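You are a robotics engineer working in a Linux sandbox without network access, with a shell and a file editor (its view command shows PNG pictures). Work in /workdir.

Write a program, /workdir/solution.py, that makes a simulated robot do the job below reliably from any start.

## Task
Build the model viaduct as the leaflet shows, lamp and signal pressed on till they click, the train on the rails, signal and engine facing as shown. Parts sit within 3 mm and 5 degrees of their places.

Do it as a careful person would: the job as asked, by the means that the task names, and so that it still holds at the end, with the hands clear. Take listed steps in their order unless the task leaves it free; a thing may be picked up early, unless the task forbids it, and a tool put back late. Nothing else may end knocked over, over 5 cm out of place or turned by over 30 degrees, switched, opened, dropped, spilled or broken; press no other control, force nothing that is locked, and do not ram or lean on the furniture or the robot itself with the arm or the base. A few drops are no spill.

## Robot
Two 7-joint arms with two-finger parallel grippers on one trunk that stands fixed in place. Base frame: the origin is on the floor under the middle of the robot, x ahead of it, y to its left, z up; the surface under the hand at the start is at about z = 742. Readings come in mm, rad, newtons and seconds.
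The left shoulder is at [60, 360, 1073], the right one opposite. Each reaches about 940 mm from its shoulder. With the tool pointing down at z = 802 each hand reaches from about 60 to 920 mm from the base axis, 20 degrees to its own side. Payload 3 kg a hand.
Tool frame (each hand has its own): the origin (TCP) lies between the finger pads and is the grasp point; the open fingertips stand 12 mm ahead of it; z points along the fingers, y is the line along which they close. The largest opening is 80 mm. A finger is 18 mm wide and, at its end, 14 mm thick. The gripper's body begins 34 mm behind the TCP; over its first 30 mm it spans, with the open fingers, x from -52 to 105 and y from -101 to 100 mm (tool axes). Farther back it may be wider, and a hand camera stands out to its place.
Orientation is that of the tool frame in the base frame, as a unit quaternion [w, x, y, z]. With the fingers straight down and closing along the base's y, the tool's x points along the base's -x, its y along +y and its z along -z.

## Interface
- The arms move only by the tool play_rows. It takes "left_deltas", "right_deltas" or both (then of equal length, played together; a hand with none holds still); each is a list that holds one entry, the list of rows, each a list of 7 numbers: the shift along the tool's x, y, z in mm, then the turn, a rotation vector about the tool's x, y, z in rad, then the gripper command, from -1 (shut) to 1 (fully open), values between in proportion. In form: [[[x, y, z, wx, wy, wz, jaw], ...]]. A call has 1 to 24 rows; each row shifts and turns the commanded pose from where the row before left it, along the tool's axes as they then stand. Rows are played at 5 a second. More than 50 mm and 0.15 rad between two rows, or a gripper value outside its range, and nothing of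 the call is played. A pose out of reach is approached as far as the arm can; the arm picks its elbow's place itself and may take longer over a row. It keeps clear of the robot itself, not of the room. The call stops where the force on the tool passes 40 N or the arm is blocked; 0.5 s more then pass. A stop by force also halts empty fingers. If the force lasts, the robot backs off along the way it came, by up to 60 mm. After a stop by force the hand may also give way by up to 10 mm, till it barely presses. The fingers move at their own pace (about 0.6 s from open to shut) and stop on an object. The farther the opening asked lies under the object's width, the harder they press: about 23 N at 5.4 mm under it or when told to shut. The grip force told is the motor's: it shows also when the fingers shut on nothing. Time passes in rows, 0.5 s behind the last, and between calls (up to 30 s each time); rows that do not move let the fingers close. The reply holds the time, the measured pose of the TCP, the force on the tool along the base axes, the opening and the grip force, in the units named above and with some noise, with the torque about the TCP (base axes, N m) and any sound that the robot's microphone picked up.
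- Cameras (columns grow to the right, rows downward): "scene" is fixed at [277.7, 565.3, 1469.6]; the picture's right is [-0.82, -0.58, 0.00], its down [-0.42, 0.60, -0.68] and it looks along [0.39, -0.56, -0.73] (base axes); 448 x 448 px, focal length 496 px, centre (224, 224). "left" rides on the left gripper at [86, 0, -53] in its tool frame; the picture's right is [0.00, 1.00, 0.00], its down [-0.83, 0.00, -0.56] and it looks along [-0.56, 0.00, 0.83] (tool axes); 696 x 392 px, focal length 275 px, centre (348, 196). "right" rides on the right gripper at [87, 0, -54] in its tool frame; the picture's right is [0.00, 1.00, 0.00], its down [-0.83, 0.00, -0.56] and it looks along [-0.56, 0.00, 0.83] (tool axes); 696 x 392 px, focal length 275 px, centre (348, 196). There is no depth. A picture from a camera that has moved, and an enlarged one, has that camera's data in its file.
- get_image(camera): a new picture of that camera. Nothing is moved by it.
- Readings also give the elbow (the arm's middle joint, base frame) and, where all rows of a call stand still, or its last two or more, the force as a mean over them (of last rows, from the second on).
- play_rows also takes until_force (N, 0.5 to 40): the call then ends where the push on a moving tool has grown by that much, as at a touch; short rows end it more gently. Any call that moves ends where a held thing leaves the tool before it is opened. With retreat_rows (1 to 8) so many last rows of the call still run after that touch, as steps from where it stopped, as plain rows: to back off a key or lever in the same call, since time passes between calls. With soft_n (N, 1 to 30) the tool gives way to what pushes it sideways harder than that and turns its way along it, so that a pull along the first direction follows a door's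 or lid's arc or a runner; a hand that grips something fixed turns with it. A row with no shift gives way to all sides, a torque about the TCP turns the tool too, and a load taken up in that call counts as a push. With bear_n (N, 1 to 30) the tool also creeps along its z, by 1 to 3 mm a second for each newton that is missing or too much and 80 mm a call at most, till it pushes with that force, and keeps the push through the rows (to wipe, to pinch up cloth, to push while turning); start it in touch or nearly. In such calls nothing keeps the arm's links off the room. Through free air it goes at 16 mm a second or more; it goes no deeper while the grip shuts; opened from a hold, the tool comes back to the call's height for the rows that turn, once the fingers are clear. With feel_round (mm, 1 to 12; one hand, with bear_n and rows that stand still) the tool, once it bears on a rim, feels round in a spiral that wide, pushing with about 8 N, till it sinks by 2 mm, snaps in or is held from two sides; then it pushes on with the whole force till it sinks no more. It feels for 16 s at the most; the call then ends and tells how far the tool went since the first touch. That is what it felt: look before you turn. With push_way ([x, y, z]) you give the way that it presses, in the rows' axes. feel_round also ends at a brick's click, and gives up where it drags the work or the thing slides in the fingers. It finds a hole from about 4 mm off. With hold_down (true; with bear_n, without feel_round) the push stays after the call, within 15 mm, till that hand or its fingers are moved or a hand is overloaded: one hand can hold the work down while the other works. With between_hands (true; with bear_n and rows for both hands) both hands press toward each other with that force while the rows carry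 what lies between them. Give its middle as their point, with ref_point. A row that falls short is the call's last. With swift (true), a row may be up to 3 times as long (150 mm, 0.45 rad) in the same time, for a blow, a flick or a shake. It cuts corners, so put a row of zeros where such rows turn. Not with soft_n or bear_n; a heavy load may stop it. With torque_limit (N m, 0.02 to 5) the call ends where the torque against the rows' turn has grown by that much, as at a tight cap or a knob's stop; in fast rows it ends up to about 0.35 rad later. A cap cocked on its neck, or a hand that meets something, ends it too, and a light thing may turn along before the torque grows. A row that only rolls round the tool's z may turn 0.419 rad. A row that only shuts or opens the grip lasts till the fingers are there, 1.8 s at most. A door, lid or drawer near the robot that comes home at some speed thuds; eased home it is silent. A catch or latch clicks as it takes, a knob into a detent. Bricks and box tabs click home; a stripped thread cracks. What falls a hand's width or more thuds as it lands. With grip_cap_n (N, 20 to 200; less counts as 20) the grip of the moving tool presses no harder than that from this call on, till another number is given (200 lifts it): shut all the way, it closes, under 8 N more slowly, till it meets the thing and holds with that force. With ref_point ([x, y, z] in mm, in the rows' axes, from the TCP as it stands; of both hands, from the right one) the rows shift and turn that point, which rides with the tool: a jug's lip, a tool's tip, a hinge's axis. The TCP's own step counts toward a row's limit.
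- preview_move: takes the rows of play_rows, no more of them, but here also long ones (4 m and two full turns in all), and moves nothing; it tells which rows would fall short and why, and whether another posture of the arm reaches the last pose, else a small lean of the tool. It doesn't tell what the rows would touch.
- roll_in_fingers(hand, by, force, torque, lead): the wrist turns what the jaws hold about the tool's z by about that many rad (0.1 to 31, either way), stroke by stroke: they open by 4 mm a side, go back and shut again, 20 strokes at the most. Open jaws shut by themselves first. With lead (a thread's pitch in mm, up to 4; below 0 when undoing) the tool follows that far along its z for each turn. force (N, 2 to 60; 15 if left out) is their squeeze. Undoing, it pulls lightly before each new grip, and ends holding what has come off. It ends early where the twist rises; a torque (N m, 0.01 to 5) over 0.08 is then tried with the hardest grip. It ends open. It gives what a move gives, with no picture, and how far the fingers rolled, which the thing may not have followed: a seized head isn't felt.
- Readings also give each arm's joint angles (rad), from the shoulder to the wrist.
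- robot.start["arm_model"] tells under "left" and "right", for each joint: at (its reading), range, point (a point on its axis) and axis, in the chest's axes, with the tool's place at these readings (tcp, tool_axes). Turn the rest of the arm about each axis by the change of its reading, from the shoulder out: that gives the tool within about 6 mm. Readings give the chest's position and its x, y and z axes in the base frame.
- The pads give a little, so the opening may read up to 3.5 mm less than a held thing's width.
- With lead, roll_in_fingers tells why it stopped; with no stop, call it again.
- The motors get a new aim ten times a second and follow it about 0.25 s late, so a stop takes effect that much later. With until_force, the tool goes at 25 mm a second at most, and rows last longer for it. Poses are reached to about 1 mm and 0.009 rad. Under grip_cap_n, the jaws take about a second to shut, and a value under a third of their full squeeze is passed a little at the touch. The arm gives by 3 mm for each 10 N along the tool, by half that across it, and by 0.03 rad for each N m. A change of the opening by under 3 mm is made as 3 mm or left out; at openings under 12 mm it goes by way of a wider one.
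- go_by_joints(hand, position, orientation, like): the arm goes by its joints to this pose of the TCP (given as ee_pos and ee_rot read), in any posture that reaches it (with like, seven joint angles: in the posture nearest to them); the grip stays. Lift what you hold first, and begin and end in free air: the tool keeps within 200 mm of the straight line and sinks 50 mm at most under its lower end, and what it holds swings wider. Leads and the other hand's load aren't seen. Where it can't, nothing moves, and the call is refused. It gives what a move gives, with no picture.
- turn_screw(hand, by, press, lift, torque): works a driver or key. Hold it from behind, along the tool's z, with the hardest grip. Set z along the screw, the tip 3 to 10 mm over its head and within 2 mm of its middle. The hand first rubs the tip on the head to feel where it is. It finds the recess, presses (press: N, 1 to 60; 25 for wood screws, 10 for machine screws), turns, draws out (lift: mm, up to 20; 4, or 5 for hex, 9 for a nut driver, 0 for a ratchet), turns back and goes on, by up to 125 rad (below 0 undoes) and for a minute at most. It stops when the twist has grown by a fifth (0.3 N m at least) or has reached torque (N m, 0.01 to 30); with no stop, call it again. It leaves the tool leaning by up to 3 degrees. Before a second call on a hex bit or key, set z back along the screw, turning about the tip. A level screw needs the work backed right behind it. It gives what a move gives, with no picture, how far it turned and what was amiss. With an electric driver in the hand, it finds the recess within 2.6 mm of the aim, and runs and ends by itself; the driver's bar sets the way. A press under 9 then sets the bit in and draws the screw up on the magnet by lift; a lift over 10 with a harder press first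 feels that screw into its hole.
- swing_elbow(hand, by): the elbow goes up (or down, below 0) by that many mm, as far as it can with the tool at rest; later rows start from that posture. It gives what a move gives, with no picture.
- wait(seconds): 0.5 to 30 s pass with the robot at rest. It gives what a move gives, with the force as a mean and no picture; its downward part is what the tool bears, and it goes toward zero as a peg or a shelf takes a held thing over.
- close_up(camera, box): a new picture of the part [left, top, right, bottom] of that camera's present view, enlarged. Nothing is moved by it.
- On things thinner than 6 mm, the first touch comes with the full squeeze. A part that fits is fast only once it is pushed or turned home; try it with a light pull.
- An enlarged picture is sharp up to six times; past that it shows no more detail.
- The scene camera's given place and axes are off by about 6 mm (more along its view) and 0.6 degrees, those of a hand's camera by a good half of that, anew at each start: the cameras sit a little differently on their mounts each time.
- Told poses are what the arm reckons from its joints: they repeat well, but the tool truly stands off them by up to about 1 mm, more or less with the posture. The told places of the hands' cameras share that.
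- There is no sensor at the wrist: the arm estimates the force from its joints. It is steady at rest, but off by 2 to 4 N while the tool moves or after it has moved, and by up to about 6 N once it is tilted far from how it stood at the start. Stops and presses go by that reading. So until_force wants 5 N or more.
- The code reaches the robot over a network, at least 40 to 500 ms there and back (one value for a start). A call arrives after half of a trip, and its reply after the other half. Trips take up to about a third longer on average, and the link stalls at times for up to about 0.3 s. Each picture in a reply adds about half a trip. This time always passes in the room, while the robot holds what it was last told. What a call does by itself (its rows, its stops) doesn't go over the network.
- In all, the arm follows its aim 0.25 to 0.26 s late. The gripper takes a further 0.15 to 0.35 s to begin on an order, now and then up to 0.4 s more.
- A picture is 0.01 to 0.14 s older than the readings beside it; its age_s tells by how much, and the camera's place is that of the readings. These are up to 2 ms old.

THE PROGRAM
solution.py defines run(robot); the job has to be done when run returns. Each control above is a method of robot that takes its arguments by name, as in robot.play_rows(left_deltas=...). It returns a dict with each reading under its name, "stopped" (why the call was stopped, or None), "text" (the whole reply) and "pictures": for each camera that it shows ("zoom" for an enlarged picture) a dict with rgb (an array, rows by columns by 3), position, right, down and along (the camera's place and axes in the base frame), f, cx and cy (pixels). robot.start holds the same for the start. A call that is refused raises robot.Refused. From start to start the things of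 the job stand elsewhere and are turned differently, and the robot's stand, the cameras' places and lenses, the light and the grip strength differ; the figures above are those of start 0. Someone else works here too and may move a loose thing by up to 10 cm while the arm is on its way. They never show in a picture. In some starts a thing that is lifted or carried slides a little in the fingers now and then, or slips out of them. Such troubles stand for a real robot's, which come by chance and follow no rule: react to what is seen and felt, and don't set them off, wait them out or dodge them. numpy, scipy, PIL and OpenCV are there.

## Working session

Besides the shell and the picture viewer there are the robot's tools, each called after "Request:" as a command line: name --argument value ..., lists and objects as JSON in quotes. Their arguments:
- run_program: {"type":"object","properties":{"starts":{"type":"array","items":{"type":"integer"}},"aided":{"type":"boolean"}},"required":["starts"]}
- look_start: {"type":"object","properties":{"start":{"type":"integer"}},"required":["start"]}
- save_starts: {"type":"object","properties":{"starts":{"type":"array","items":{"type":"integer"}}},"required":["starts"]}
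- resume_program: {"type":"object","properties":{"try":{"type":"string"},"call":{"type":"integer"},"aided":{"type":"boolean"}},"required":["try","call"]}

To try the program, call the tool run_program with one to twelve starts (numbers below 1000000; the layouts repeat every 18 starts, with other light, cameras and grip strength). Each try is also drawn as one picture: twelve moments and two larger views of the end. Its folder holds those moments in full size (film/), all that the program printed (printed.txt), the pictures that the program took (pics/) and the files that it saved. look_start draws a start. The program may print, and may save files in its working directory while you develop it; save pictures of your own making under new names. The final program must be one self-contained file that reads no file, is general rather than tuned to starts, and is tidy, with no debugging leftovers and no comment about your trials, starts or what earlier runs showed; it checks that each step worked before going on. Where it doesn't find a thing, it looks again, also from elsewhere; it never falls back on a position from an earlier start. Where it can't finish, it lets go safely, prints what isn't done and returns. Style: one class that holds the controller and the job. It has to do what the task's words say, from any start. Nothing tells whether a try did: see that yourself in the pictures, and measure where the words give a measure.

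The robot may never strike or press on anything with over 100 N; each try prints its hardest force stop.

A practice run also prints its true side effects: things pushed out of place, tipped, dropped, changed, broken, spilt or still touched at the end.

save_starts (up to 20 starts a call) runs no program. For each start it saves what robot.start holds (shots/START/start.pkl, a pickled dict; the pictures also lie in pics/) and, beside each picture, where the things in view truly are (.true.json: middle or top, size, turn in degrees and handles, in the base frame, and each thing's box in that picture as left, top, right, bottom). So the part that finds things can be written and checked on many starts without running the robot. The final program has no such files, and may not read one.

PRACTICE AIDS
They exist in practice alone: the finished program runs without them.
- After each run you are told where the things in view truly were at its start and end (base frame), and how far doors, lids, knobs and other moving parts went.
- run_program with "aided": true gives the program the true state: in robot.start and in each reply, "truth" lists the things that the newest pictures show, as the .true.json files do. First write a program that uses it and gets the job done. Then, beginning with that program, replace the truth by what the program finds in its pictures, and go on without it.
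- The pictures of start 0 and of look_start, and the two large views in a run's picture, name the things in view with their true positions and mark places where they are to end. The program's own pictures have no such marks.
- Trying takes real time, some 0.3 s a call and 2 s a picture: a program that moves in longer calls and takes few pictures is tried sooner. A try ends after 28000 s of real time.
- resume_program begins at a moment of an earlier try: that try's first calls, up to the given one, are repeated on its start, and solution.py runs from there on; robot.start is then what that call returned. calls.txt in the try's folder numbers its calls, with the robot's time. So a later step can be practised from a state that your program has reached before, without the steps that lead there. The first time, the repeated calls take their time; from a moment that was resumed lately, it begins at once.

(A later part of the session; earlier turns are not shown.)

```bash
cd /workdir && cat src/30_fit.py src/35_find.py
```

```text
# ---------------------------------------------------------------- fitting a shape to pictures

def project(view, points):
    """Pixel (array) coordinates of the points, and their depth."""
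    local = (points - view.camera[:3, 3]) @ view.camera[:3, :3]
    depth = np.maximum(local[..., 2], 1e-3)
    return local[..., :2] / depth[..., None] * view.f + view.centre, depth


def in_picture(view, pixels, margin=0):
    size = np.array(view.image.shape[1::-1]) - 1
    return ((pixels > margin) & (pixels < size - margin)).all(-1)


def lookup(image, pixels):
    grid = pixels.reshape(len(pixels), -1, 2).astype(np.float32)
    values = cv2.remap(image, grid, None, cv2.INTER_LINEAR, borderMode=cv2.BORDER_REPLICATE)
    return values.reshape(pixels.shape[:-1] + image.shape[2:])


def unblocked(view, points, bodies):
    """Which points the view sees past the given (shape, pose) pairs and past the hand's own parts."""
    eye = view.camera[:3, 3]
    free = np.ones(len(points), bool)
    rays = unit(points - eye)
    for form, frame in [*bodies, *view.blockers]:
        middle = apply(frame, form.centre) - eye
        near = free & (np.linalg.norm(np.cross(rays, middle), axis=1) < form.radius)
        if near.any():
            back = inverse(frame)
            free[near] = ~hidden(form.planes, apply(back, points[near]), apply(back, eye))
    return free


def trace_edges(view, form, frame, others, reach, width):
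    """Looks across each visible edge piece, 'reach' mm to both sides, for colour steps 'width' mm wide.

    Gives per piece its step strength at evenly spaced offsets, and how a move of the shape shifts it.
    """
    edges = form.edges
    points = apply(frame, edges.points)
    half = edges.half @ frame[:3, :3].T
    ray = unit(points - view.camera[:3, 3])
    facing = np.einsum('nkj,nj->nk', edges.normals, ray @ frame[:3, :3]) < 0
    weight = np.where(facing.all(1), edges.crisp, facing.any(1))
    across = np.cross(half, ray)
    weight = weight * np.minimum(np.linalg.norm(across, axis=1), 2.0)
    pixels, depth = project(view, points)
    keep = np.flatnonzero((weight > 0.1) & in_picture(view, pixels, 4) & (depth > 20))
    keep = keep[unblocked(view, points[keep], [*((member, frame @ place) for member, place in form.members), *others])]
    if len(keep) == 0:
        return None
    points, half, across, pixels = points[keep], half[keep], unit(across[keep]), pixels[keep]
    pixel_size = np.median(depth[keep]) / view.f
    step = max(0.7 * pixel_size, width / 3)
    wide = max(2, round(width / step))
    count = max(4, round(reach / step))
    offsets = np.arange(-count - wide, count + wide + 1) * step
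    along = (project(view, points + half)[0] - pixels)[:, None, None]
    sideways = (project(view, points + across)[0] - pixels)[:, None, None]
    grid = pixels[:, None, None] + offsets[:, None, None] * sideways + np.linspace(-1, 1, 7)[:, None] * along
    profile = lookup(view.image, grid).mean(2)
    kernel = np.sin(np.linspace(-np.pi, np.pi, 2 * wide + 3))[1:-1]
    change = ndimage.correlate1d(profile, kernel / kernel.clip(0).sum(), axis=1)[:, wide:-wide]
    brighter = change.mean(2, keepdims=True)
    strength = np.sqrt(brighter[..., 0] ** 2 + 3 * ((change - brighter) ** 2).sum(2))
    lever = points - apply(frame, form.centre)
    return SimpleNamespace(strength=strength, offsets=offsets[wide:-wide], step=step, weight=weight[keep],
                           jacobian=np.hstack([across, np.cross(lever, across)]), index=keep, pixels=pixels)


def trace_all(views, form, frame, others, reach, width):
    traces = [trace_edges(view, form, frame, others, reach, width) for view in views]
    return [trace for trace in traces if trace is not None]


def nearest_steps(trace, expected, spread):
    """Per edge piece the offset of the best colour step near the expected one, and how far to trust it."""
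    s = trace.strength
    peak = (s[:, 1:-1] >= s[:, :-2]) & (s[:, 1:-1] > s[:, 2:])
    bend = np.minimum(s[:, :-2] - 2 * s[:, 1:-1] + s[:, 2:], -1e-6)
    where = trace.offsets[1:-1] + trace.step * (0.5 * (s[:, :-2] - s[:, 2:]) / bend).clip(-0.5, 0.5)
    clear = s[:, 1:-1] ** 2 / (s[:, 1:-1] ** 2 + 0.07 ** 2)
    nearness = 1 / (1 + ((where - expected[:, None]) / spread) ** 2) ** 2
    best = (peak * clear * nearness * s[:, 1:-1] ** 0.3).argmax(1)
    rows = np.arange(len(s))
    return where[rows, best], (peak * clear * nearness)[rows, best]


def slide_to_edges(views, form, frame, others, moves, reach):
    """Tries all combinations of the moves (twists at their largest) and keeps the one that suits the edges best."""
    traces = trace_all(views, form, frame, others, 1.6 * reach, max(0.6, reach / 5))
    if not traces:
        return frame
    twists = np.array(list(product(np.linspace(-1, 1, 15), repeat=len(moves)))) @ moves
    score = 0
    for trace in traces:
        clear = trace.strength / (trace.strength + 0.12)
        clear -= clear.mean(1, keepdims=True)
        column = np.rint((twists @ trace.jacobian.T - trace.offsets[0]) / trace.step).astype(int)
        score = score + clear[np.arange(len(clear)), column.clip(0, clear.shape[1] - 1)] @ trace.weight
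    return twisted(frame, twists[np.argmax(score)], apply(frame, form.centre))


def snap_to_edges(views, form, frame, others, stiffness, prior=None, spreads=(1.0, 0.5, 0.25)):
    """Least squares fit of the pose to the edges; 'stiffness' (6 x 6) ties it to the prior pose.

    Gives the pose, the share of the edges that were found, and the information matrix of the fit.
    """
    prior = frame if prior is None else prior
    support, information = 0.0, np.zeros((6, 6))
    for spread in spreads:
        traces = trace_all(views, form, frame, others, 3 * spread, 0.6 * spread)
        if not traces:
            break
        centre = apply(frame, form.centre)
        drift = np.r_[centre - apply(prior, form.centre), rotation_between(prior, frame)]
        twist = np.zeros(6)
        for _ in range(5):
            information, pull, found = np.zeros((6, 6)), np.zeros(6), 0.0
            for trace in traces:
                noise = max(spread, 1.2 * trace.step)
                where, trust = nearest_steps(trace, trace.jacobian @ twist, noise)
                weighted = trace.jacobian.T * (trust * trace.weight) / (4 * noise ** 2)
                information += weighted @ trace.jacobian
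                pull += weighted @ where
                found += np.minimum(1, 2.5 * trust) @ trace.weight
            twist = np.linalg.solve(information + stiffness, pull - stiffness @ drift)
        frame = twisted(frame, twist, centre)
        support = found / sum(trace.weight.sum() for trace in traces)
    return frame, support, information


def stiffness_of(shifts, degrees, axes=np.eye(3)):
    """Inverse covariance of a pose known to within the given shifts and turns along the given axes."""
    both = np.kron(np.eye(2), axes)
    return both @ np.diag(np.r_[shifts, np.radians(degrees)] ** -2.0) @ both.T




def fit_in_hand(view, kind, frame, others, reach):
    """Fits a part that may have slid or swung between the pads; gives its pose and how sure that is."""
    axes = view.tool[:3, :3]
    swing = min(reach / kind.radius, 0.3) * axes[:, 1]
    lever = apply(frame, kind.centre) - view.tool[:3, 3]
    moves = np.array([np.r_[reach * axes[:, 0], 0, 0, 0], np.r_[reach * axes[:, 2], 0, 0, 0], np.r_[np.cross(swing, lever), swing]])
    start = slide_to_edges([view], kind, frame, others, moves, reach)
    spin = 20 if kind.name in POSTS else 1
    frame, support, _ = snap_to_edges([view], kind, start, others, stiffness_of((3, 1, 3), (1, 4, spin), axes))
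    return frame, support * colour_match([view], kind, frame, others)[0]
# ---------------------------------------------------------------- finding things in pictures

# Brightness, red over green and green over blue (logarithms, against the grey mat), then the leeway of each.
PAINTS = {
    'baize': (-0.1, -0.4, 0.14, 0.45, 0.15, 0.1),
    'ballast': (0.05, 0.08, 0.09, 0.55, 0.12, 0.11), 'black': (-0.6, 0.08, 0.04, 0.5, 0.12, 0.12),
    'brass': (0.05, 0.17, 0.8, 0.45, 0.12, 0.3), 'brick': (-0.35, 0.6, 0.27, 0.45, 0.24, 0.15),
    'cream': (0.45, 0.06, 0.19, 0.45, 0.07, 0.08), 'dark green': (-0.45, -0.24, 0.16, 0.38, 0.13, 0.11),
    'door': (-0.55, -0.12, -0.04, 0.4, 0.16, 0.1), 'earth': (-0.3, 0.2, 0.27, 0.45, 0.12, 0.2),
    'glass': (0.45, 0.02, 0.35, 0.45, 0.1, 0.16), 'grass': (-0.04, -0.12, 0.75, 0.4, 0.1, 0.22),
    'green': (-0.35, -0.5, 0.5, 0.45, 0.18, 0.18), 'load': (-0.3, 0.2, 0.6, 0.9, 0.12, 0.7),
    'mat': (-0.03, 0.0, 0.0, 0.35, 0.06, 0.05), 'paper': (0.55, 0.02, 0.04, 0.5, 0.08, 0.09),
    'red': (-0.25, 0.72, 0.25, 0.4, 0.25, 0.22), 'scarlet': (-0.1, 0.95, 0.12, 0.45, 0.35, 0.15),
    'slate': (-0.2, -0.03, -0.06, 0.35, 0.07, 0.045), 'steel': (0.5, 0.0, 0.03, 0.45, 0.08, 0.08),
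    'stone': (0.35, 0.13, 0.33, 0.45, 0.09, 0.15), 'wall': (0.1, 0.09, 0.14, 0.5, 0.1, 0.12),
    'water': (-0.05, -0.4, -0.07, 0.45, 0.15, 0.1), 'white': (0.55, 0.04, 0.11, 0.36, 0.08, 0.09),
    'wood': (0.45, 0.15, 0.28, 0.35, 0.07, 0.1), 'yellow': (-0.05, 0.27, 1.05, 0.5, 0.12, 0.3),
}
MAT_COLOUR = np.array([4.73, 0.10, 0.04], np.float32)
SHADOW_TINT = np.array([1, -0.12, -0.1], np.float32)
CELL = 2.0
MAT_SIZE = np.array([330, 760])
LEAFLET_WIDTH = 420
# The marks that tell which way round a nearly symmetric part lies: their paint, and points on them.
MARKS = {'base': ('cream', [(-70 + x, -44 + y, 10) for x in (-8, 0, 8) for y in (-4, 4)]),
         'deck': ('brass', [(x, 21.5, z) for x in (-103, 103) for z in (18, 20, 21.5)])}


def tones(image):
    return np.stack([image.mean(-1), image[..., 0] - image[..., 1], image[..., 1] - image[..., 2]], -1)


def likeness(colours, paint, shade=0.0, shadow=0.0):
    """How well colours suit a paint, 0 to 1, on a face that should be 'shade' and may be 'shadow' darker than a top."""
    spec = np.array(PAINTS[paint], np.float32)
    miss = colours - spec[:3]
    miss[..., 0] += shade
    miss -= miss[..., :1].clip(-np.reshape(shadow, (-1, 1)), 0) * SHADOW_TINT
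    return 1 / (1 + ((miss / spec[3:]) ** 2).sum(-1) ** 2 / 4)


def told_camera(picture):
    axes = np.column_stack([picture['right'], picture['down'], picture['along']])
    return pose(picture['position'], Rotation.from_matrix(axes).as_matrix())


def make_view(picture, camera, tool, gap):
    """A hand's picture made ready for use: logarithmic, balanced on the grey mat, the fingers masked."""
    image = np.log(picture['rgb'].astype(np.float32) + 25)
    colours = tones(cv2.GaussianBlur(image, (0, 0), 1.0)) - MAT_COLOUR
    sparse = colours[::4, ::4].reshape(-1, 3)
    grey = sparse[(np.abs(sparse) < (0.4, 0.08, 0.07)).all(1)]
    if len(grey) > 0.1 * len(sparse):
        colours -= np.median(grey, axis=0)
    view = SimpleNamespace(image=image, colours=colours, camera=camera, tool=tool, f=picture['f'],
                           centre=np.array([picture['cx'], picture['cy']]) - 0.5,
                           blockers=[(fingers(round(gap), 1.0), tool)], mask=np.ones(image.shape[:2], np.float32))
    return masked(view, view.blockers)


def masked(view, bodies):
    """The view without the pixels that the (shape, pose) pairs cover."""
    mask = view.mask.copy()
    for form, frame in bodies:
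        for s in form.solids:
            outline = cv2.convexHull(project(view, apply(frame, s.points))[0].clip(-2e4, 2e4).astype(np.int32))
            cv2.fillConvexPoly(mask, outline, 0)
    return SimpleNamespace(**{**vars(view), 'mask': mask})


def plan_layer(views, area, z):
    """The pictures laid on the level plane at height z over area (x0, y0, x1, y1), in cells, rows along x.

    Gives the mean colour, the mean direction of edges (as cosine and sine of twice their normal's angle)
    and the number of pictures that show each cell.
    """
    rows, columns = int((area[2] - area[0]) / CELL), int((area[3] - area[1]) / CELL)
    colours, edges = np.zeros((rows, columns, 3), np.float32), np.zeros((rows, columns, 2), np.float32)
    count = np.zeros((rows, columns, 1), np.float32)
    fine = CELL / 2
    for view in views:
        origin = np.array([area[0] - fine / 2, area[1] - fine / 2, z]) - view.camera[:3, 3]
        lens = np.array([[view.f, 0, view.centre[0]], [0, view.f, view.centre[1]], [0, 0, 1]])
        warp = lens @ view.camera[:3, :3].T @ np.column_stack([fine * Y, fine * X, origin])
        flat, seen = (cv2.warpPerspective(image, warp, (2 * columns, 2 * rows), flags=cv2.INTER_LINEAR | cv2.WARP_INVERSE_MAP)
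                      for image in (view.colours, view.mask))
        seen = cv2.erode((seen > 0.99).astype(np.uint8), np.ones((5, 5), np.uint8))
        left, top, width, height = cv2.boundingRect(seen[::2, ::2].copy())
        if width == 0:
            continue
        cells, crop = np.s_[top:top + height, left:left + width], np.s_[2 * top:2 * (top + height), 2 * left:2 * (left + width)]
        flat = cv2.GaussianBlur(flat[crop], (0, 0), 0.7)
        dx, dy = (cv2.Sobel(flat, cv2.CV_32F, a, b, scale=0.25) for a, b in ((0, 1), (1, 0)))
        xx, xy, yy = (np.einsum('ijk,ijk->ij', a, b) for a, b in ((dx, dx), (dx, dy), (dy, dy)))
        direction = np.dstack([xx - yy, 2 * xy]) / (xx + yy + 0.14 ** 2)[..., None]
        weight = seen[crop][::2, ::2, None]
        colours[cells] += weight * flat[::2, ::2]
        edges[cells] += weight * cv2.GaussianBlur(direction, (0, 0), 1.1)[::2, ::2]
        count[cells] += weight
    return colours / np.maximum(count, 1), edges / np.maximum(count, 1), count[..., 0]


def look_from_above(kind, rest):
    """A few surface points with their paint, and edge points with their direction, that show from above."""
    back = inverse(rest)
    eye = apply(back, 5000 * Z)
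    up = back[:3, 2]
    faces, edges = kind.faces, kind.edges
    spots = np.flatnonzero((faces.normals @ up > 0.5) & (faces.points @ up + rest[2, 3] < 100))
    for slant in (X, -X, Y, -Y):
        spots = spots[~hidden(kind.planes, faces.points[spots], apply(back, 5000 * Z + 1200 * slant))]
    tops = (edges.normals @ up > 0.2).sum(1)
    flat = np.abs(unit(edges.half) @ up) < 0.9
    lines = np.flatnonzero(flat & ((tops == 1) | (tops == 2) & (edges.crisp == 1)) & (edges.points @ up + rest[2, 3] < 100))
    lines = lines[~hidden(kind.planes, edges.points[lines], eye)]
    random = np.random.default_rng(0)
    spots = random.permutation(spots)[:40]
    length = np.linalg.norm(edges.half[lines], axis=1)
    lines = random.choice(lines, min(len(lines), 70), replace=False, p=length / length.sum())
    along = edges.half[lines] @ rest[:3, :3].T
    return (apply(rest, faces.points[spots]), faces.paints[spots],
            apply(rest, edges.points[lines]), np.arctan2(along[:, 1], along[:, 0]) + np.pi / 2)


def likely_poses(layer, area, kind, rest, level, taken, count):
    """The best matches (score, pose), seen from above, of a kind lying in one way on a top at height 'level'."""
    spots, paints, lines, normals = look_from_above(kind, rest)
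    reach = np.linalg.norm(np.vstack([spots, lines])[:, :2], axis=1).max()
    pad = int(reach / CELL) + 2
    maps = {}

    def padded(z, paint):
        key = (4 * round((level + z) / 4), paint)
        if key not in maps:
            colours, edges, seen = layer(key[0])
            image = edges if paint is None else np.where(seen > 0, likeness(colours, paint), 0.5)[..., None]
            maps[key] = np.pad(image.transpose(2, 0, 1), ((0, 0), (pad, pad), (pad, pad))).astype(np.float32)
        return maps[key]

    rows, columns = layer(4 * round(level / 4))[2].shape
    best, best_yaw = np.zeros((rows, columns), np.float32), np.zeros((rows, columns))
    for yaw in np.linspace(0, 360, 4 * int(np.clip(0.55 * reach, 9, 90)), endpoint=False):
        rotation = turn(Z, yaw)[:2, :2] / CELL
        colour, edge = np.zeros_like(best), np.zeros_like(best)
        for (i, j), z, paint in zip(np.rint(spots[:, :2] @ rotation.T).astype(int) + pad, spots[:, 2], paints):
            colour += padded(z, paint)[0, i:i + rows, j:j + columns]
        for (i, j), z, angle in zip(np.rint(lines[:, :2] @ rotation.T).astype(int) + pad, lines[:, 2], 2 * (normals + np.radians(yaw))):
            cosine, sine = padded(z, None)[:, i:i + rows, j:j + columns]
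            edge += cv2.addWeighted(cosine, np.cos(angle), sine, np.sin(angle), 0)
        score = edge * colour ** 2
        best_yaw[score > best] = yaw
        np.maximum(best, score, out=best)
    peaks = np.argwhere((best == ndimage.maximum_filter(best, 9)) & (best > 0))
    peaks = peaks[np.argsort(-best[tuple(peaks.T)])][:20 * count]
    matches = ((best[i, j] / len(lines) / len(spots) ** 2, pose((area[0] + CELL * i, area[1] + CELL * j, level), turn(Z, best_yaw[i, j])) @ rest)
               for i, j in peaks)
    return list(islice((match for match in matches if not overlaps(kind, match[1], taken)), count))


def overlaps(kind, frame, bodies, depth=2.5):
    """Whether the shape reaches into any of the (shape, pose) pairs."""
    points = apply(frame, kind.faces.points[::max(1, len(kind.faces.points) // 150)])
    middle = apply(frame, kind.centre)
    for form, place in bodies:
        if np.linalg.norm(apply(place, form.centre) - middle) < form.radius + kind.radius:
            local = apply(inverse(place), points)
            if (clearance(form.planes, local).min(1) < 0).mean() > 0.1 or clearance(form.planes, local).min() < -depth:
                return True
    return False


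def colour_match(views, form, frame, others):
    """How well the visible surface has its paints, 0 to 1, and how much of it the pictures show."""
    pick = slice(None, None, max(1, len(form.faces.points) // 900))
    points, paints = apply(frame, form.faces.points[pick]), form.faces.paints[pick]
    normals = form.faces.normals[pick] @ frame[:3, :3].T
    suits, showing = {}, 0.0
    for view in views:
        pixels = project(view, points)[0]
        seen = (unit(view.camera[:3, 3] - points) * normals).sum(1) > 0.25
        seen[seen] = ~hidden(form.planes, form.faces.points[pick][seen], apply(inverse(frame), view.camera[:3, 3]))
        possible = seen.sum()
        seen &= in_picture(view, pixels, 2)
        seen[seen] = unblocked(view, points[seen], others)
        showing = max(showing, seen.sum() / max(possible, 1))
        for paint in set(paints[seen]):
            chosen = seen & (paints == paint)
            shade = 0.3 * (1 - normals[chosen, 2].clip(0))
            shadow = (1 - np.linalg.norm(points[chosen] - view.tool[:3, 3], axis=1) / 200).clip(0)
            suits.setdefault(paint, []).extend(likeness(lookup(view.colours, pixels[chosen]), paint, shade, shadow))
    if not suits:
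        return 0.0, 0.0
    means = [np.log(np.mean(values) + 0.03) for values in suits.values()]
    return np.exp(np.average(means, weights=[len(values) ** 0.5 for values in suits.values()])), showing


def level_moves(form, reach):
    return np.array([[reach, 0, 0, 0, 0, 0], [0, reach, 0, 0, 0, 0], [0, 0, 0, 0, 0, min(reach / form.radius, 0.2)]])


def settle(views, kind, frame, others, reach=4.0, loose=1.0):
    """Fits a thing that rests on a top to the pictures; gives its pose and how sure that is, 0 to 1.

    'loose' scales how far its height and lean may give.
    """
    start = slide_to_edges(views, kind, frame, others, level_moves(kind, reach), reach)
    lean = loose * (1.5 if kind.radius < 70 else 0.6)
    stiffness = stiffness_of((4, 4, 0.7 * loose), (lean, lean, 5))
    frame, support, _ = snap_to_edges(views, kind, start, others, stiffness, spreads=(1.5, 0.8, 0.4))
    colour, showing = colour_match(views, kind, frame, others)
    return frame, support * colour * min(1.0, 0.4 + showing)


def settle_lengthwise(views, kind, frame, others, loose=1.0):
    """As settle, but a long part, whose ends tell little, is tried at several places along its length."""
    frame, sureness = settle(views, kind, frame, others, loose=loose)
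    shifts = (-24, -16, -8, 8, 16, 24) if kind.radius > 70 and sureness > 0.15 else ()
    tries = [settle(views, kind, frame @ pose(shift * X), others, loose=loose) for shift in shifts]
    return max([(frame, sureness), *tries], key=lambda item: item[1])


def best_views(views, point, count=3):
    """The pictures that show a point largest and nearest to their middle."""
    def worth(view):
        pixel, depth = project(view, point)
        edge = min(*pixel, *(np.array(view.image.shape[1::-1]) - pixel))
        return min(edge * depth / view.f, 40) * view.f / depth
    return sorted((view for view in views if worth(view) > 0), key=worth, reverse=True)[:count]


def right_way_round(views, kind, frame):
    """Of a nearly symmetric part's two headings, the one in which its marks show."""
    if kind.name not in MARKS:
        return frame
    paint, marks = MARKS[kind.name]

    def marked(heading):
        total = 0.0
        for view in views:
            pixels = project(view, apply(heading, marks))[0]
            total += likeness(lookup(view.colours, pixels), paint) @ in_picture(view, pixels)
        return total
    return max((frame, frame @ pose(rotation=turn(Z, 180))), key=marked)


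def find_mat(layer, area):
    """The grey mat's near, right, far and left edge."""
    colours, _, seen = layer(TABLE_Z)
    grey = np.where(seen > 0, likeness(colours, 'mat') - likeness(colours, 'wood') - likeness(colours, 'baize') - 0.1, 0)
    cover = cv2.matchTemplate(grey.astype(np.float32), np.ones((MAT_SIZE / CELL).astype(int), np.float32), cv2.TM_CCORR)
    corner = area[:2] + CELL * (np.array(np.unravel_index(cover.argmax(), cover.shape)) - 0.5)
    return np.r_[corner, corner + MAT_SIZE]


def find_leaflets(layer, area, mat):
    """Points all over the leaflets, which stand behind the mats and lean back: the viaduct's and the neighbour's."""
    colours, _, seen = layer(TABLE_Z)
    (top, first), (bottom, last) = ((np.array([[mat[2] + 8, mat[1]], [mat[2] + 20, mat[3]]]) - area[:2]) / CELL).astype(int).clip(0)
    strip = np.s_[top:bottom, first:last]
    covered = np.where(seen[strip] > 0, 1 - likeness(colours[strip], 'wood') + likeness(colours[strip], 'paper'), 1).mean(0)
    right = area[1] + CELL * (first + np.convolve(covered, np.ones(int(LEAFLET_WIDTH / CELL)), 'valid').argmax())
    ys = np.r_[np.arange(right - 12, right + LEAFLET_WIDTH + 16, 8), np.arange(mat[1] - 420, mat[1] - 32, 8)]
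    return np.array([(mat[2] + 4 + 0.57 * height, y, TABLE_Z + height) for y in ys for height in range(0, 275, 10)])


def find_strangers(views, known, mat):
    """Points over whatever stands on the neighbour's green mat, to the right of the grey one."""
    area = (mat[0] + 8, mat[1] - 200, mat[2] - 8, mat[1] - 30)
    colours, _, seen = plan_layer([masked(view, known) for view in views], area, TABLE_Z)
    strange = ndimage.binary_opening((likeness(colours, 'baize') < 0.15) & (seen > 0), iterations=4)
    spots = area[:2] + 3 * CELL * np.argwhere(ndimage.binary_dilation(strange)[::3, ::3])
    return np.array([(x, y, TABLE_Z + height) for x, y in spots for height in (10, 25, 38)]).reshape(-1, 3)


def search(views, layer, area, kind, rests, known, level=TABLE_Z, count=4):
    """Fair matches of a kind within the area and clear of the known things, as (sureness, kind, pose)."""
    guesses = []
    for rest in rests:
        for score, frame in likely_poses(layer, area, kind, rest, level, known, 6 * count):
            near = best_views(views, apply(frame, kind.centre))
            for guess in (frame, twisted(frame, np.r_[0, 0, 0, 0, 0, np.pi], apply(frame, kind.centre))):
                if guess is frame or all(angle_between(guess, frame @ twin) > 20 for twin in kind.symmetry):
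                    colour, showing = colour_match(near, kind, guess, known)
                    guesses.append((colour * min(1.0, 0.4 + showing) * score ** 0.5, guess, near))
    found = []
    for _, guess, near in sorted(guesses, key=lambda item: -item[0])[:2 * count]:
        frame, sureness = settle(near, kind, guess, known)
        if not overlaps(kind, frame, known):
            found.append((sureness, kind, right_way_round(best_views(views, frame[:3, 3], 8), kind, frame)))
    return found


def sight_base(view, kind, frame, reaches):
    """The base's pose as one picture shows it and the weight (root of the information) of that; None if unclear."""
    if in_picture(view, project(view, apply(frame, kind.edges.points))[0], 10).mean() < 0.4:
        return None
    for reach in reaches:
        frame = slide_to_edges([view], kind, frame, [], np.hstack([view.camera[:3, :3].T * reach, np.zeros((3, 3))]), reach)
        frame = slide_to_edges([view], kind, frame, [], level_moves(kind, reach / 2), reach / 2)
    frame, support, information = snap_to_edges([view], kind, frame, [], stiffness_of((5, 5, 5), (1, 1, 1)), spreads=(2, 1, 0.5, 0.25))
    spread = np.linalg.inv(information + stiffness_of((5, 5, 5), (1, 1, 1))) + np.linalg.inv(stiffness_of((0.3, 0.3, 0.3), (0.06, 0.06, 0.06)))
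    return (frame, np.linalg.cholesky(np.linalg.inv(spread)).T) if support > 0.5 else None


def calibrate(views, kind, frame, reaches):
    """How a camera truly sits on its mount, from pictures of the base: the correction, the base's pose, the misfit."""
    sightings = [(view.camera, *sighting) for view in views if (sighting := sight_base(view, kind, frame, reaches))]
    if len(sightings) < 3:
        return pose(), frame, np.inf

    def unpacked(unknowns):
        return twisted(pose(), unknowns[:6], np.zeros(3)), pose((*unknowns[6:8], TABLE_Z), turn(Z, unknowns[8]))

    def misfit(unknowns):
        mount, base = unpacked(unknowns)
        misses = [unknowns[:6] / (5, 5, 5, 0.01, 0.01, 0.01)]
        for camera, seen, weight in sightings:
            seen = camera @ mount @ inverse(camera) @ seen
            misses.append(weight @ np.r_[apply(seen, kind.centre) - apply(base, kind.centre), rotation_between(base, seen)])
        return np.concatenate(misses)

    guess = np.r_[np.zeros(6), frame[:2, 3], np.degrees(np.arctan2(frame[1, 0], frame[0, 0]))]
    result = least_squares(misfit, guess, loss='soft_l1', x_scale='jac')
    return *unpacked(result.x), np.sqrt(np.mean(result.fun ** 2))
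```

```bash
cd /workdir && cat src/40_arm.py src/50_grasp.py
```

```text
# ---------------------------------------------------------------- the arm's reach

def make_arm(model, chest):
    """The joints of one arm in the base frame, at the readings that the robot gives with them."""
    return SimpleNamespace(at=np.array(model['at']), limits=np.array(model['range']),
                           points=apply(chest, model['point']), axes=unit(np.array(model['axis']) @ chest[:3, :3].T),
                           tool=chest @ pose(model['tcp'], np.array(model['tool_axes']).T))


def forward(arm, angles):
    """Joint points, joint axes and the tool's position and axes for rows of joint angles."""
    rotation = np.tile(np.eye(3), (len(angles), 1, 1))
    shift = np.zeros((len(angles), 3))
    points, axes = [], []
    for point, axis, change in zip(arm.points, arm.axes, (angles - arm.at).T):
        points.append(rotation @ point + shift)
        axes.append(rotation @ axis)
        cross = np.cross(np.eye(3), axis)
        change = change[:, None, None]
        rotation = rotation @ (np.eye(3) + np.sin(change) * cross + (1 - np.cos(change)) * (cross @ cross))
        shift = points[-1] - rotation @ point
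    return np.stack(points, 1), np.stack(axes, 1), rotation @ arm.tool[:3, 3] + shift, rotation @ arm.tool[:3, :3]


def solve_arm(arm, tools):
    """Elbow-up joint angles for tool poses, and the room (rad) left to the joint limits: below zero out of reach."""
    tools = np.asarray(tools)
    low, high = arm.limits.T.copy()
    low[3] = STRETCHED_ELBOW
    angles = np.tile(ELBOW_UP, (len(tools), 1))
    wrist = tools[:, :3, 3] - 200 * tools[:, :3, 2] - arm.points[0]
    own = forward(arm, angles[:1])[2][0] - arm.points[0]
    angles[:, 0] += (np.arctan2(wrist[:, 1], wrist[:, 0]) - np.arctan2(own[1], own[0])) * np.sign(arm.axes[0, 2])
    for step in range(30):
        points, axes, position, rotation = forward(arm, angles)
        lean = np.cross(rotation[:, :, 2], tools[:, :3, 2])
        error = np.hstack([(tools[:, :3, 3] - position) / 300, lean])
        tilting = axes - rotation[:, None, :, 2] * (axes @ rotation[:, :, 2:])
        jacobian = np.concatenate([np.cross(axes, position[:, None] - points) / 300, tilting], 2)[:, :6]
        ease = -angles[:, :6] * [0, 0, 0.4, 0, 0.03, 0] * (step < 22)
        error -= np.einsum('nji,nj->ni', jacobian, ease)
        gram = jacobian.transpose(0, 2, 1) @ jacobian + 0.003 * np.eye(6)
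        change = ease + (jacobian @ np.linalg.solve(gram, error[..., None]))[..., 0]
        angles[:, :6] = (angles[:, :6] + change.clip(-0.4, 0.4)).clip(low[:6], high[:6])
    points, axes, position, rotation = forward(arm, angles)
    sine = (np.cross(rotation[:, :, 0], tools[:, :3, 0]) * axes[:, 6]).sum(1)
    middle = (low[6] + high[6]) / 2
    roll = angles[:, 6] + np.arctan2(sine, (rotation[:, :, 0] * tools[:, :3, 0]).sum(1))
    angles[:, 6] = (roll - middle + np.pi) % (2 * np.pi) - np.pi + middle
    miss = np.linalg.norm(tools[:, :3, 3] - position, axis=1) + 100 * np.linalg.norm(
        tools[:, :3, 2] - rotation[:, :, 2], axis=1)
    room = np.minimum(angles - low, high - angles).min(1)
    return angles, np.where(miss < 2, room, -1.0), points


# ---------------------------------------------------------------- grasps and ways

# Per kind, best first: the axis along which the jaws close, the middle of the gripped faces, the width there,
# how far the fingertips reach past that middle, and how far toward the camera a long part is taken off its middle.
GRIPS = {
    'abutment': [(X, (5.45, 0, 82), 13, 9, 0), (Y, (5.45, 0, 82), 35.9, 9, 0), (Y, (-1, 0, 54.5), 44, 8, 0),
                 (X, (-1, 0, 54.5), 30, 8, 0), (Y, (0, 0, 30), 35.8, 8, 0), (X, (0, 0, 30), 23.8, 8, 0)],
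    'pier': [(Y, (0, 0, 54.5), 44, 9, 0), (X, (0, 0, 54.5), 28, 9, 0), (Y, (0, 0, 30), 35.8, 7, 0), (X, (0, 0, 30), 19.8, 9, 0)],
    'hut': [(X, (0, 0, 17), 30, 8, 0), (Y, (0, 0, 17), 20.5, 8, 0)],
    'arch': [(Y, (0, 0, 34), 36, 10, 0), (X, (0, 0, 27), 69, 8, 0), (Y, (0, 0, 27), 36, 9, 24), (Y, (0, 0, 27), 36, 9, -24)],
    'deck': [(Y, (0, 0, 10), 58.2, 7, 18), (Y, (0, 0, 10), 58.2, 7, 0), (Y, (0, 0, 10), 58.2, 7, 34)],
    'track': [(Y, (0, 0, 7), 24.2, 2.2, 30), (Y, (0, 0, 7), 24.2, 2.2, 45), (Y, (0, 0, 7), 24.2, 2.2, 15)],
    'parapet': [(Y, (0, 0, 15.5), 8.2, 3, 18), (Y, (0, 0, 15.5), 8.2, 3, 34), (Y, (0, 0, 15.5), 8.2, 3, 0)],
    'wagon': [(Y, (0, 0, 19), 23.6, 6, 0), (X, (0, 0, 18), 43.6, 6, 0)],
    'engine': [(Y, (-3, 0, 20), 24.2, 7, 0), (X, (0, 0, 20), 53, 7, 0)],
}
POST_WIDTH = 4.6
MOST_ROLL = 0.55


def opening_for(width):
    return min(80, max(17, round(width + 9)))


def grasp_from(axis, approach, middle, width, depth, ahead, cost):
    """A grasp: the tool's pose in the part's frame, the width held, the opening to come and go with, and a cost."""
    rotation = np.column_stack([np.cross(axis, approach), axis, approach])
    cosine = max(abs(approach[2]), np.hypot(*approach[:2]))
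    tips = middle + ahead * np.sign(rotation[0, 0]) * X + approach * (depth - 9 * np.sqrt(max(0, 1 - cosine ** 2))) / cosine
    return SimpleNamespace(frame=pose(tips - 12 * approach, rotation), width=width, opening=opening_for(width),
                           cost=cost, from_top=approach[2] < -0.85)


def grasps_of(kind, frame):
    """All grasps in which the hand touches a part, which now has the given pose, with the pads alone."""
    grasps = []
    if kind.name in POSTS:
        for axis, angle in product((turn(Z, a) @ Y for a in range(0, 360, 45)), (0, -15, 15, -30, 30)):
            grasps.append(grasp_from(axis, turn(axis, angle) @ -Z, (0, 0, 27), POST_WIDTH, 10.2, 0, 0))
        if frame[2, 2] < 0.7:
            level = unit(np.cross(Z, frame[2, :3]))
            for axis, angle, z in product((level, -level), [*range(-75, -44, 3), *range(45, 76, 3), 90, -90], (26, 30, 34)):
                grasps.append(grasp_from(axis, turn(axis, angle) @ -Z, (0, 0, z), POST_WIDTH, 3.6, 0, 0))
            for axis, angle in product((level, -level), (45, 60, 75, 90, -90, -75, -60, -45)):
                grasps.append(grasp_from(axis, turn(axis, angle) @ -Z, (0, 0, 6), 15, 4, 0, 0))
            along = np.cross(level, frame[2, :3])
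            for side, angle in product((1, -1), (0, -15, 15, -30, 30)):
                middle, depth = (0, 0, kind.high[2] / 2), frame[2, 3] + frame[2, 2] * kind.high[2] / 2 - TABLE_Z - height_over_table(kind, frame) - 0.8
                grasps.append(grasp_from(side * along, turn(along, angle) @ -frame[2, :3], middle, kind.high[2] + 0.8, depth, 0, 4))
    for rank, (axis, middle, width, depth, ahead) in enumerate(GRIPS.get(kind.name, ())):
        for side, angle in product((1, -1), range(0, 360, 15)):
            grasps.append(grasp_from(side * axis, turn(axis, angle) @ -Z, middle, width, depth, ahead, 0.4 * rank))
    return [grasp for grasp in grasps if pads_alone_touch(kind, grasp)]


def pads_alone_touch(kind, grasp):
    return (gap_between(HAND_BODY, grasp.frame, kind.skin, 4) > 3
            and gap_between(fingers(round(grasp.width) + 2), grasp.frame, kind.skin, 1) > 0.05)


def pinches_of(kind, frame):
    """Makeshift grasps of a part as it now lies: between any two opposite faces, all along it, deep and shallow."""
    up = frame[2, :3]
    grasps = []
    for axis, lean in product((X, -X, Y, -Y, Z, -Z), (0, -20, 20, -40, 40, -60, 60)):
        if abs(axis @ up) > MOST_ROLL:
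            continue
        approach = turn(axis, lean) @ unit(axis * (axis @ up) - up)
        rotation = np.column_stack([np.cross(axis, approach), axis, approach])
        skin, faces, middle = kind.skin @ rotation, kind.faces.points @ rotation, kind.centre @ rotation
        facing = kind.faces.normals @ axis
        for lever, depth in product(range(-60, 61, 12), (5, 10, 16)):
            x = middle[0] + lever
            strip = skin[np.abs(skin[:, 0] - x) < 10]
            if len(strip) == 0:
                continue
            tips = strip[:, 2].min() + depth
            sides = np.sort(strip[strip[:, 2] < tips + 0.5, 1])[[0, -1]]
            under_pads = (np.abs(faces[:, 0] - x) < 9) & (faces[:, 2] < tips)
            touched = [faces[under_pads & (np.abs(faces[:, 1] - y) < 0.7) & (sign * facing > 0.95)] for sign, y in zip((-1, 1), sides)]
            area, width = min(map(len, touched)), sides[1] - sides[0]
            if area > 1 and width < 72 and np.linalg.norm((touched[0].mean(0) - touched[1].mean(0))[::2]) < 5:
                grasps.append(SimpleNamespace(frame=pose(rotation @ (x, sides.mean(), tips - 12), rotation), width=width,
                                              opening=opening_for(width), cost=2 + abs(lever) / 25 + 8 / area, from_top=False))
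    return [grasp for grasp in grasps if pads_alone_touch(kind, grasp)]


def way_off(tool):
    """The direction nearest to straight up in which the open fingers slide off a part."""
    return unit(Z - tool[:3, 1] * tool[2, 1])


def hand_gaps(tool, opening, cloud):
    """How near the fingers and the hand's body come to the cloud on their way down to a pose."""
    return (min(gap_between(fingers(opening), shifted(tool, rise * way_off(tool)), cloud, 5) for rise in (0, 12, 28)),
            min(gap_between(HAND_BODY, shifted(tool, rise * way_off(tool)), cloud, 15) for rise in (0, 30)))


def share_hidden(tree, lens, points):
    """The share of the points that a cloud, given as a search tree, hides from a lens."""
    rays = lens + np.linspace(0, 0.8, 28)[:, None, None] * (points - lens)
    return np.isfinite(tree.query(rays, distance_upper_bound=2.8)[0]).any(0).mean()


def grasp_costs(arms, kind, frame, grasps, cloud, seating=False):
    """The cost, per hand and grasp, of taking or leaving a part at a pose; infinite where that can't be done.

    For seating a part the camera also has to see it from just above that pose.
    """
    costs = np.full((len(arms), len(grasps)), np.inf)
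    tools = frame @ np.array([grasp.frame for grasp in grasps]).reshape(-1, 4, 4)
    lean = np.degrees(np.arccos((-tools[:, 2, 2]).clip(-1, 1)))
    sunk = min(0, height_over_table(kind, frame))
    headroom = height_over_table(HAND_BODY, tools) - sunk
    fair = np.flatnonzero((lean < 68) & (np.abs(tools[:, 2, 1]) < MOST_ROLL) & (headroom > 3.5))
    if len(fair) == 0:
        return costs
    raised = tools[fair] + 50 * np.outer([0, 0, 1, 0], [0, 0, 0, 1])
    for row, arm in zip(costs, arms):
        _, room, joints = solve_arm(arm, np.concatenate([tools[fair], raised]))
        room = np.where(joints[:, 5, 0] > 270, room, -1).reshape(2, -1).min(0)
        row[fair] = np.where(room > 0.06, 3 * (1 - room / 0.35).clip(0) ** 2, np.inf)
    cloud = cloud[np.linalg.norm(cloud - frame[:3, 3], axis=1) < 330 + kind.radius]
    tree = cKDTree(cloud) if seating else None
    skin = apply(shifted(frame, 12 * Z), kind.faces.points[::len(kind.faces.points) // 24])
    cloud = np.vstack([cloud, apply(frame, kind.skin)])
    for i in np.flatnonzero(np.isfinite(costs).any(0)):
        tips, hand = hand_gaps(tools[i], grasps[i].opening, cloud)
        low = height_over_table(fingers(grasps[i].opening), tools[i]) - sunk
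        hand = min(hand, headroom[i])
        crowded = 4 * (1 - tips / 5) ** 2 + 4 * (1 - hand / 15) ** 2 if tips > 0.3 and hand > 3 and low > 0.3 else np.inf
        if seating and np.isfinite(crowded):
            crowded += 12 * share_hidden(tree, apply(tools[i], LENS) + 12 * Z, skin) ** 2
        costs[:, i] += crowded + (lean[i] / 25) ** 2
    return costs


def stages_at(spot, kind, frame, cloud):
    """The poses in which a part, which now has the given pose, could be left at a spot."""
    if kind.name in POSTS:
        middle = apply(frame, kind.centre)
        rests = [kind.rests[0], shifted(frame, -np.r_[middle[:2], TABLE_Z + height_over_table(kind, frame)])][:1 + (frame[2, 2] < 0.7)]
    else:
        rests = [rest @ twin for rest in kind.rests for twin in kind.symmetry[:1 if rest[2, 2] > 0.9 else None]
                 if (kind.corners @ rest[2, :3]).max() + rest[2, 3] < 100]
    stages = [pose(spot, turn(Z, heading)) @ rest for rest in rests for heading in range(0, 360, 30)]
    return [stage for stage in stages if gap_between(kind, stage, cloud, 20) >= 20 and apply(stage, kind.corners)[:, 0].min() > 330]


def line(start, end, step=40.0, spin=0):
    """Poses, a row apart, from one pose to another, with so many more full rolls of the tool on the way."""
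    rotation = rotation_between(start, end)
    roll = 2 * np.pi * spin
    angle = np.linalg.norm(rotation + roll * unit(start[:3, 2] + end[:3, 2])) + 2 * abs(spin) * np.linalg.norm(np.cross(rotation, start[:3, 2]))
    count = int(max(np.linalg.norm(end[:3, 3] - start[:3, 3]) / step, angle / 0.135)) + 1
    shares = np.cumsum([0.4, *[1] * count, 0.4] if count > 1 else [1])
    return [pose(start[:3, 3] + share * (end[:3, 3] - start[:3, 3]),
                 Rotation.from_rotvec(share * rotation).as_matrix() @ start[:3, :3] @ turn(Z, share * 360 * spin))
            for share in shares / shares[-1]]


def followable(arm, poses):
    """Whether the arm can go through the poses without meeting a joint's limit."""
    angles, room, _ = solve_arm(arm, poses)
    return room.min() > 0.02 and np.abs(np.diff(angles[:, 6])).max(initial=0) < 1


def find_way(arm, start, end, carried, cloud, room, floor):
    """Poses that lead up, across and down, as low as the (shape, pose in the tool) pairs keep clear of the cloud.

    On the way down they have to keep 'room' mm from it; a long way across is to pass above the height 'floor'.
    """
    def raised(frame, z):
        return shifted(frame, max(0, z - frame[2, 3]) * Z)

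    def clear(tool, margin, height=0):
        return all(height_over_table(form, tool @ place) > max(margin, height) and gap_between(form, tool @ place, cloud, margin) >= margin
                   for form, place in carried)

    if not all(clear(shifted(end, rise * Z), room) for rise in range(0, 100, 12)):
        return None
    floor *= np.linalg.norm(end[:2, 3] - start[:2, 3]) > 80
    for (margin, height), z in product(((18, floor), (18, 0), (6, 0)), range(int(min(start[2, 3], end[2, 3])), 1130, 15)):
        first, last = raised(start, z), raised(end, z)
        for spin in (0, 1, -1) if clear(first, margin, height) and clear(last, margin, height) else ():
            across = line(first, last, 20, spin)
            if followable(arm, [start, first, *across, end]):
                if all(clear(tool, margin, height) for tool in across):
                    legs = [(start, first, 0), (first, last, spin), (last, end, 0)]
                    return [tool for a, b, rolls in legs if not np.allclose(a, b) for tool in line(a, b, 45, rolls)]
                break
    return None


def looking_at(point, heading, slant, distance, mount):
    """The tool pose whose camera looks at a point along a heading, 'slant' degrees off straight down."""
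    axes = turn(Z, heading) @ turn(Y, -slant) @ np.column_stack([Y, X, -Z])
    return pose(point - distance * axes[:, 2], axes) @ inverse(mount)
```

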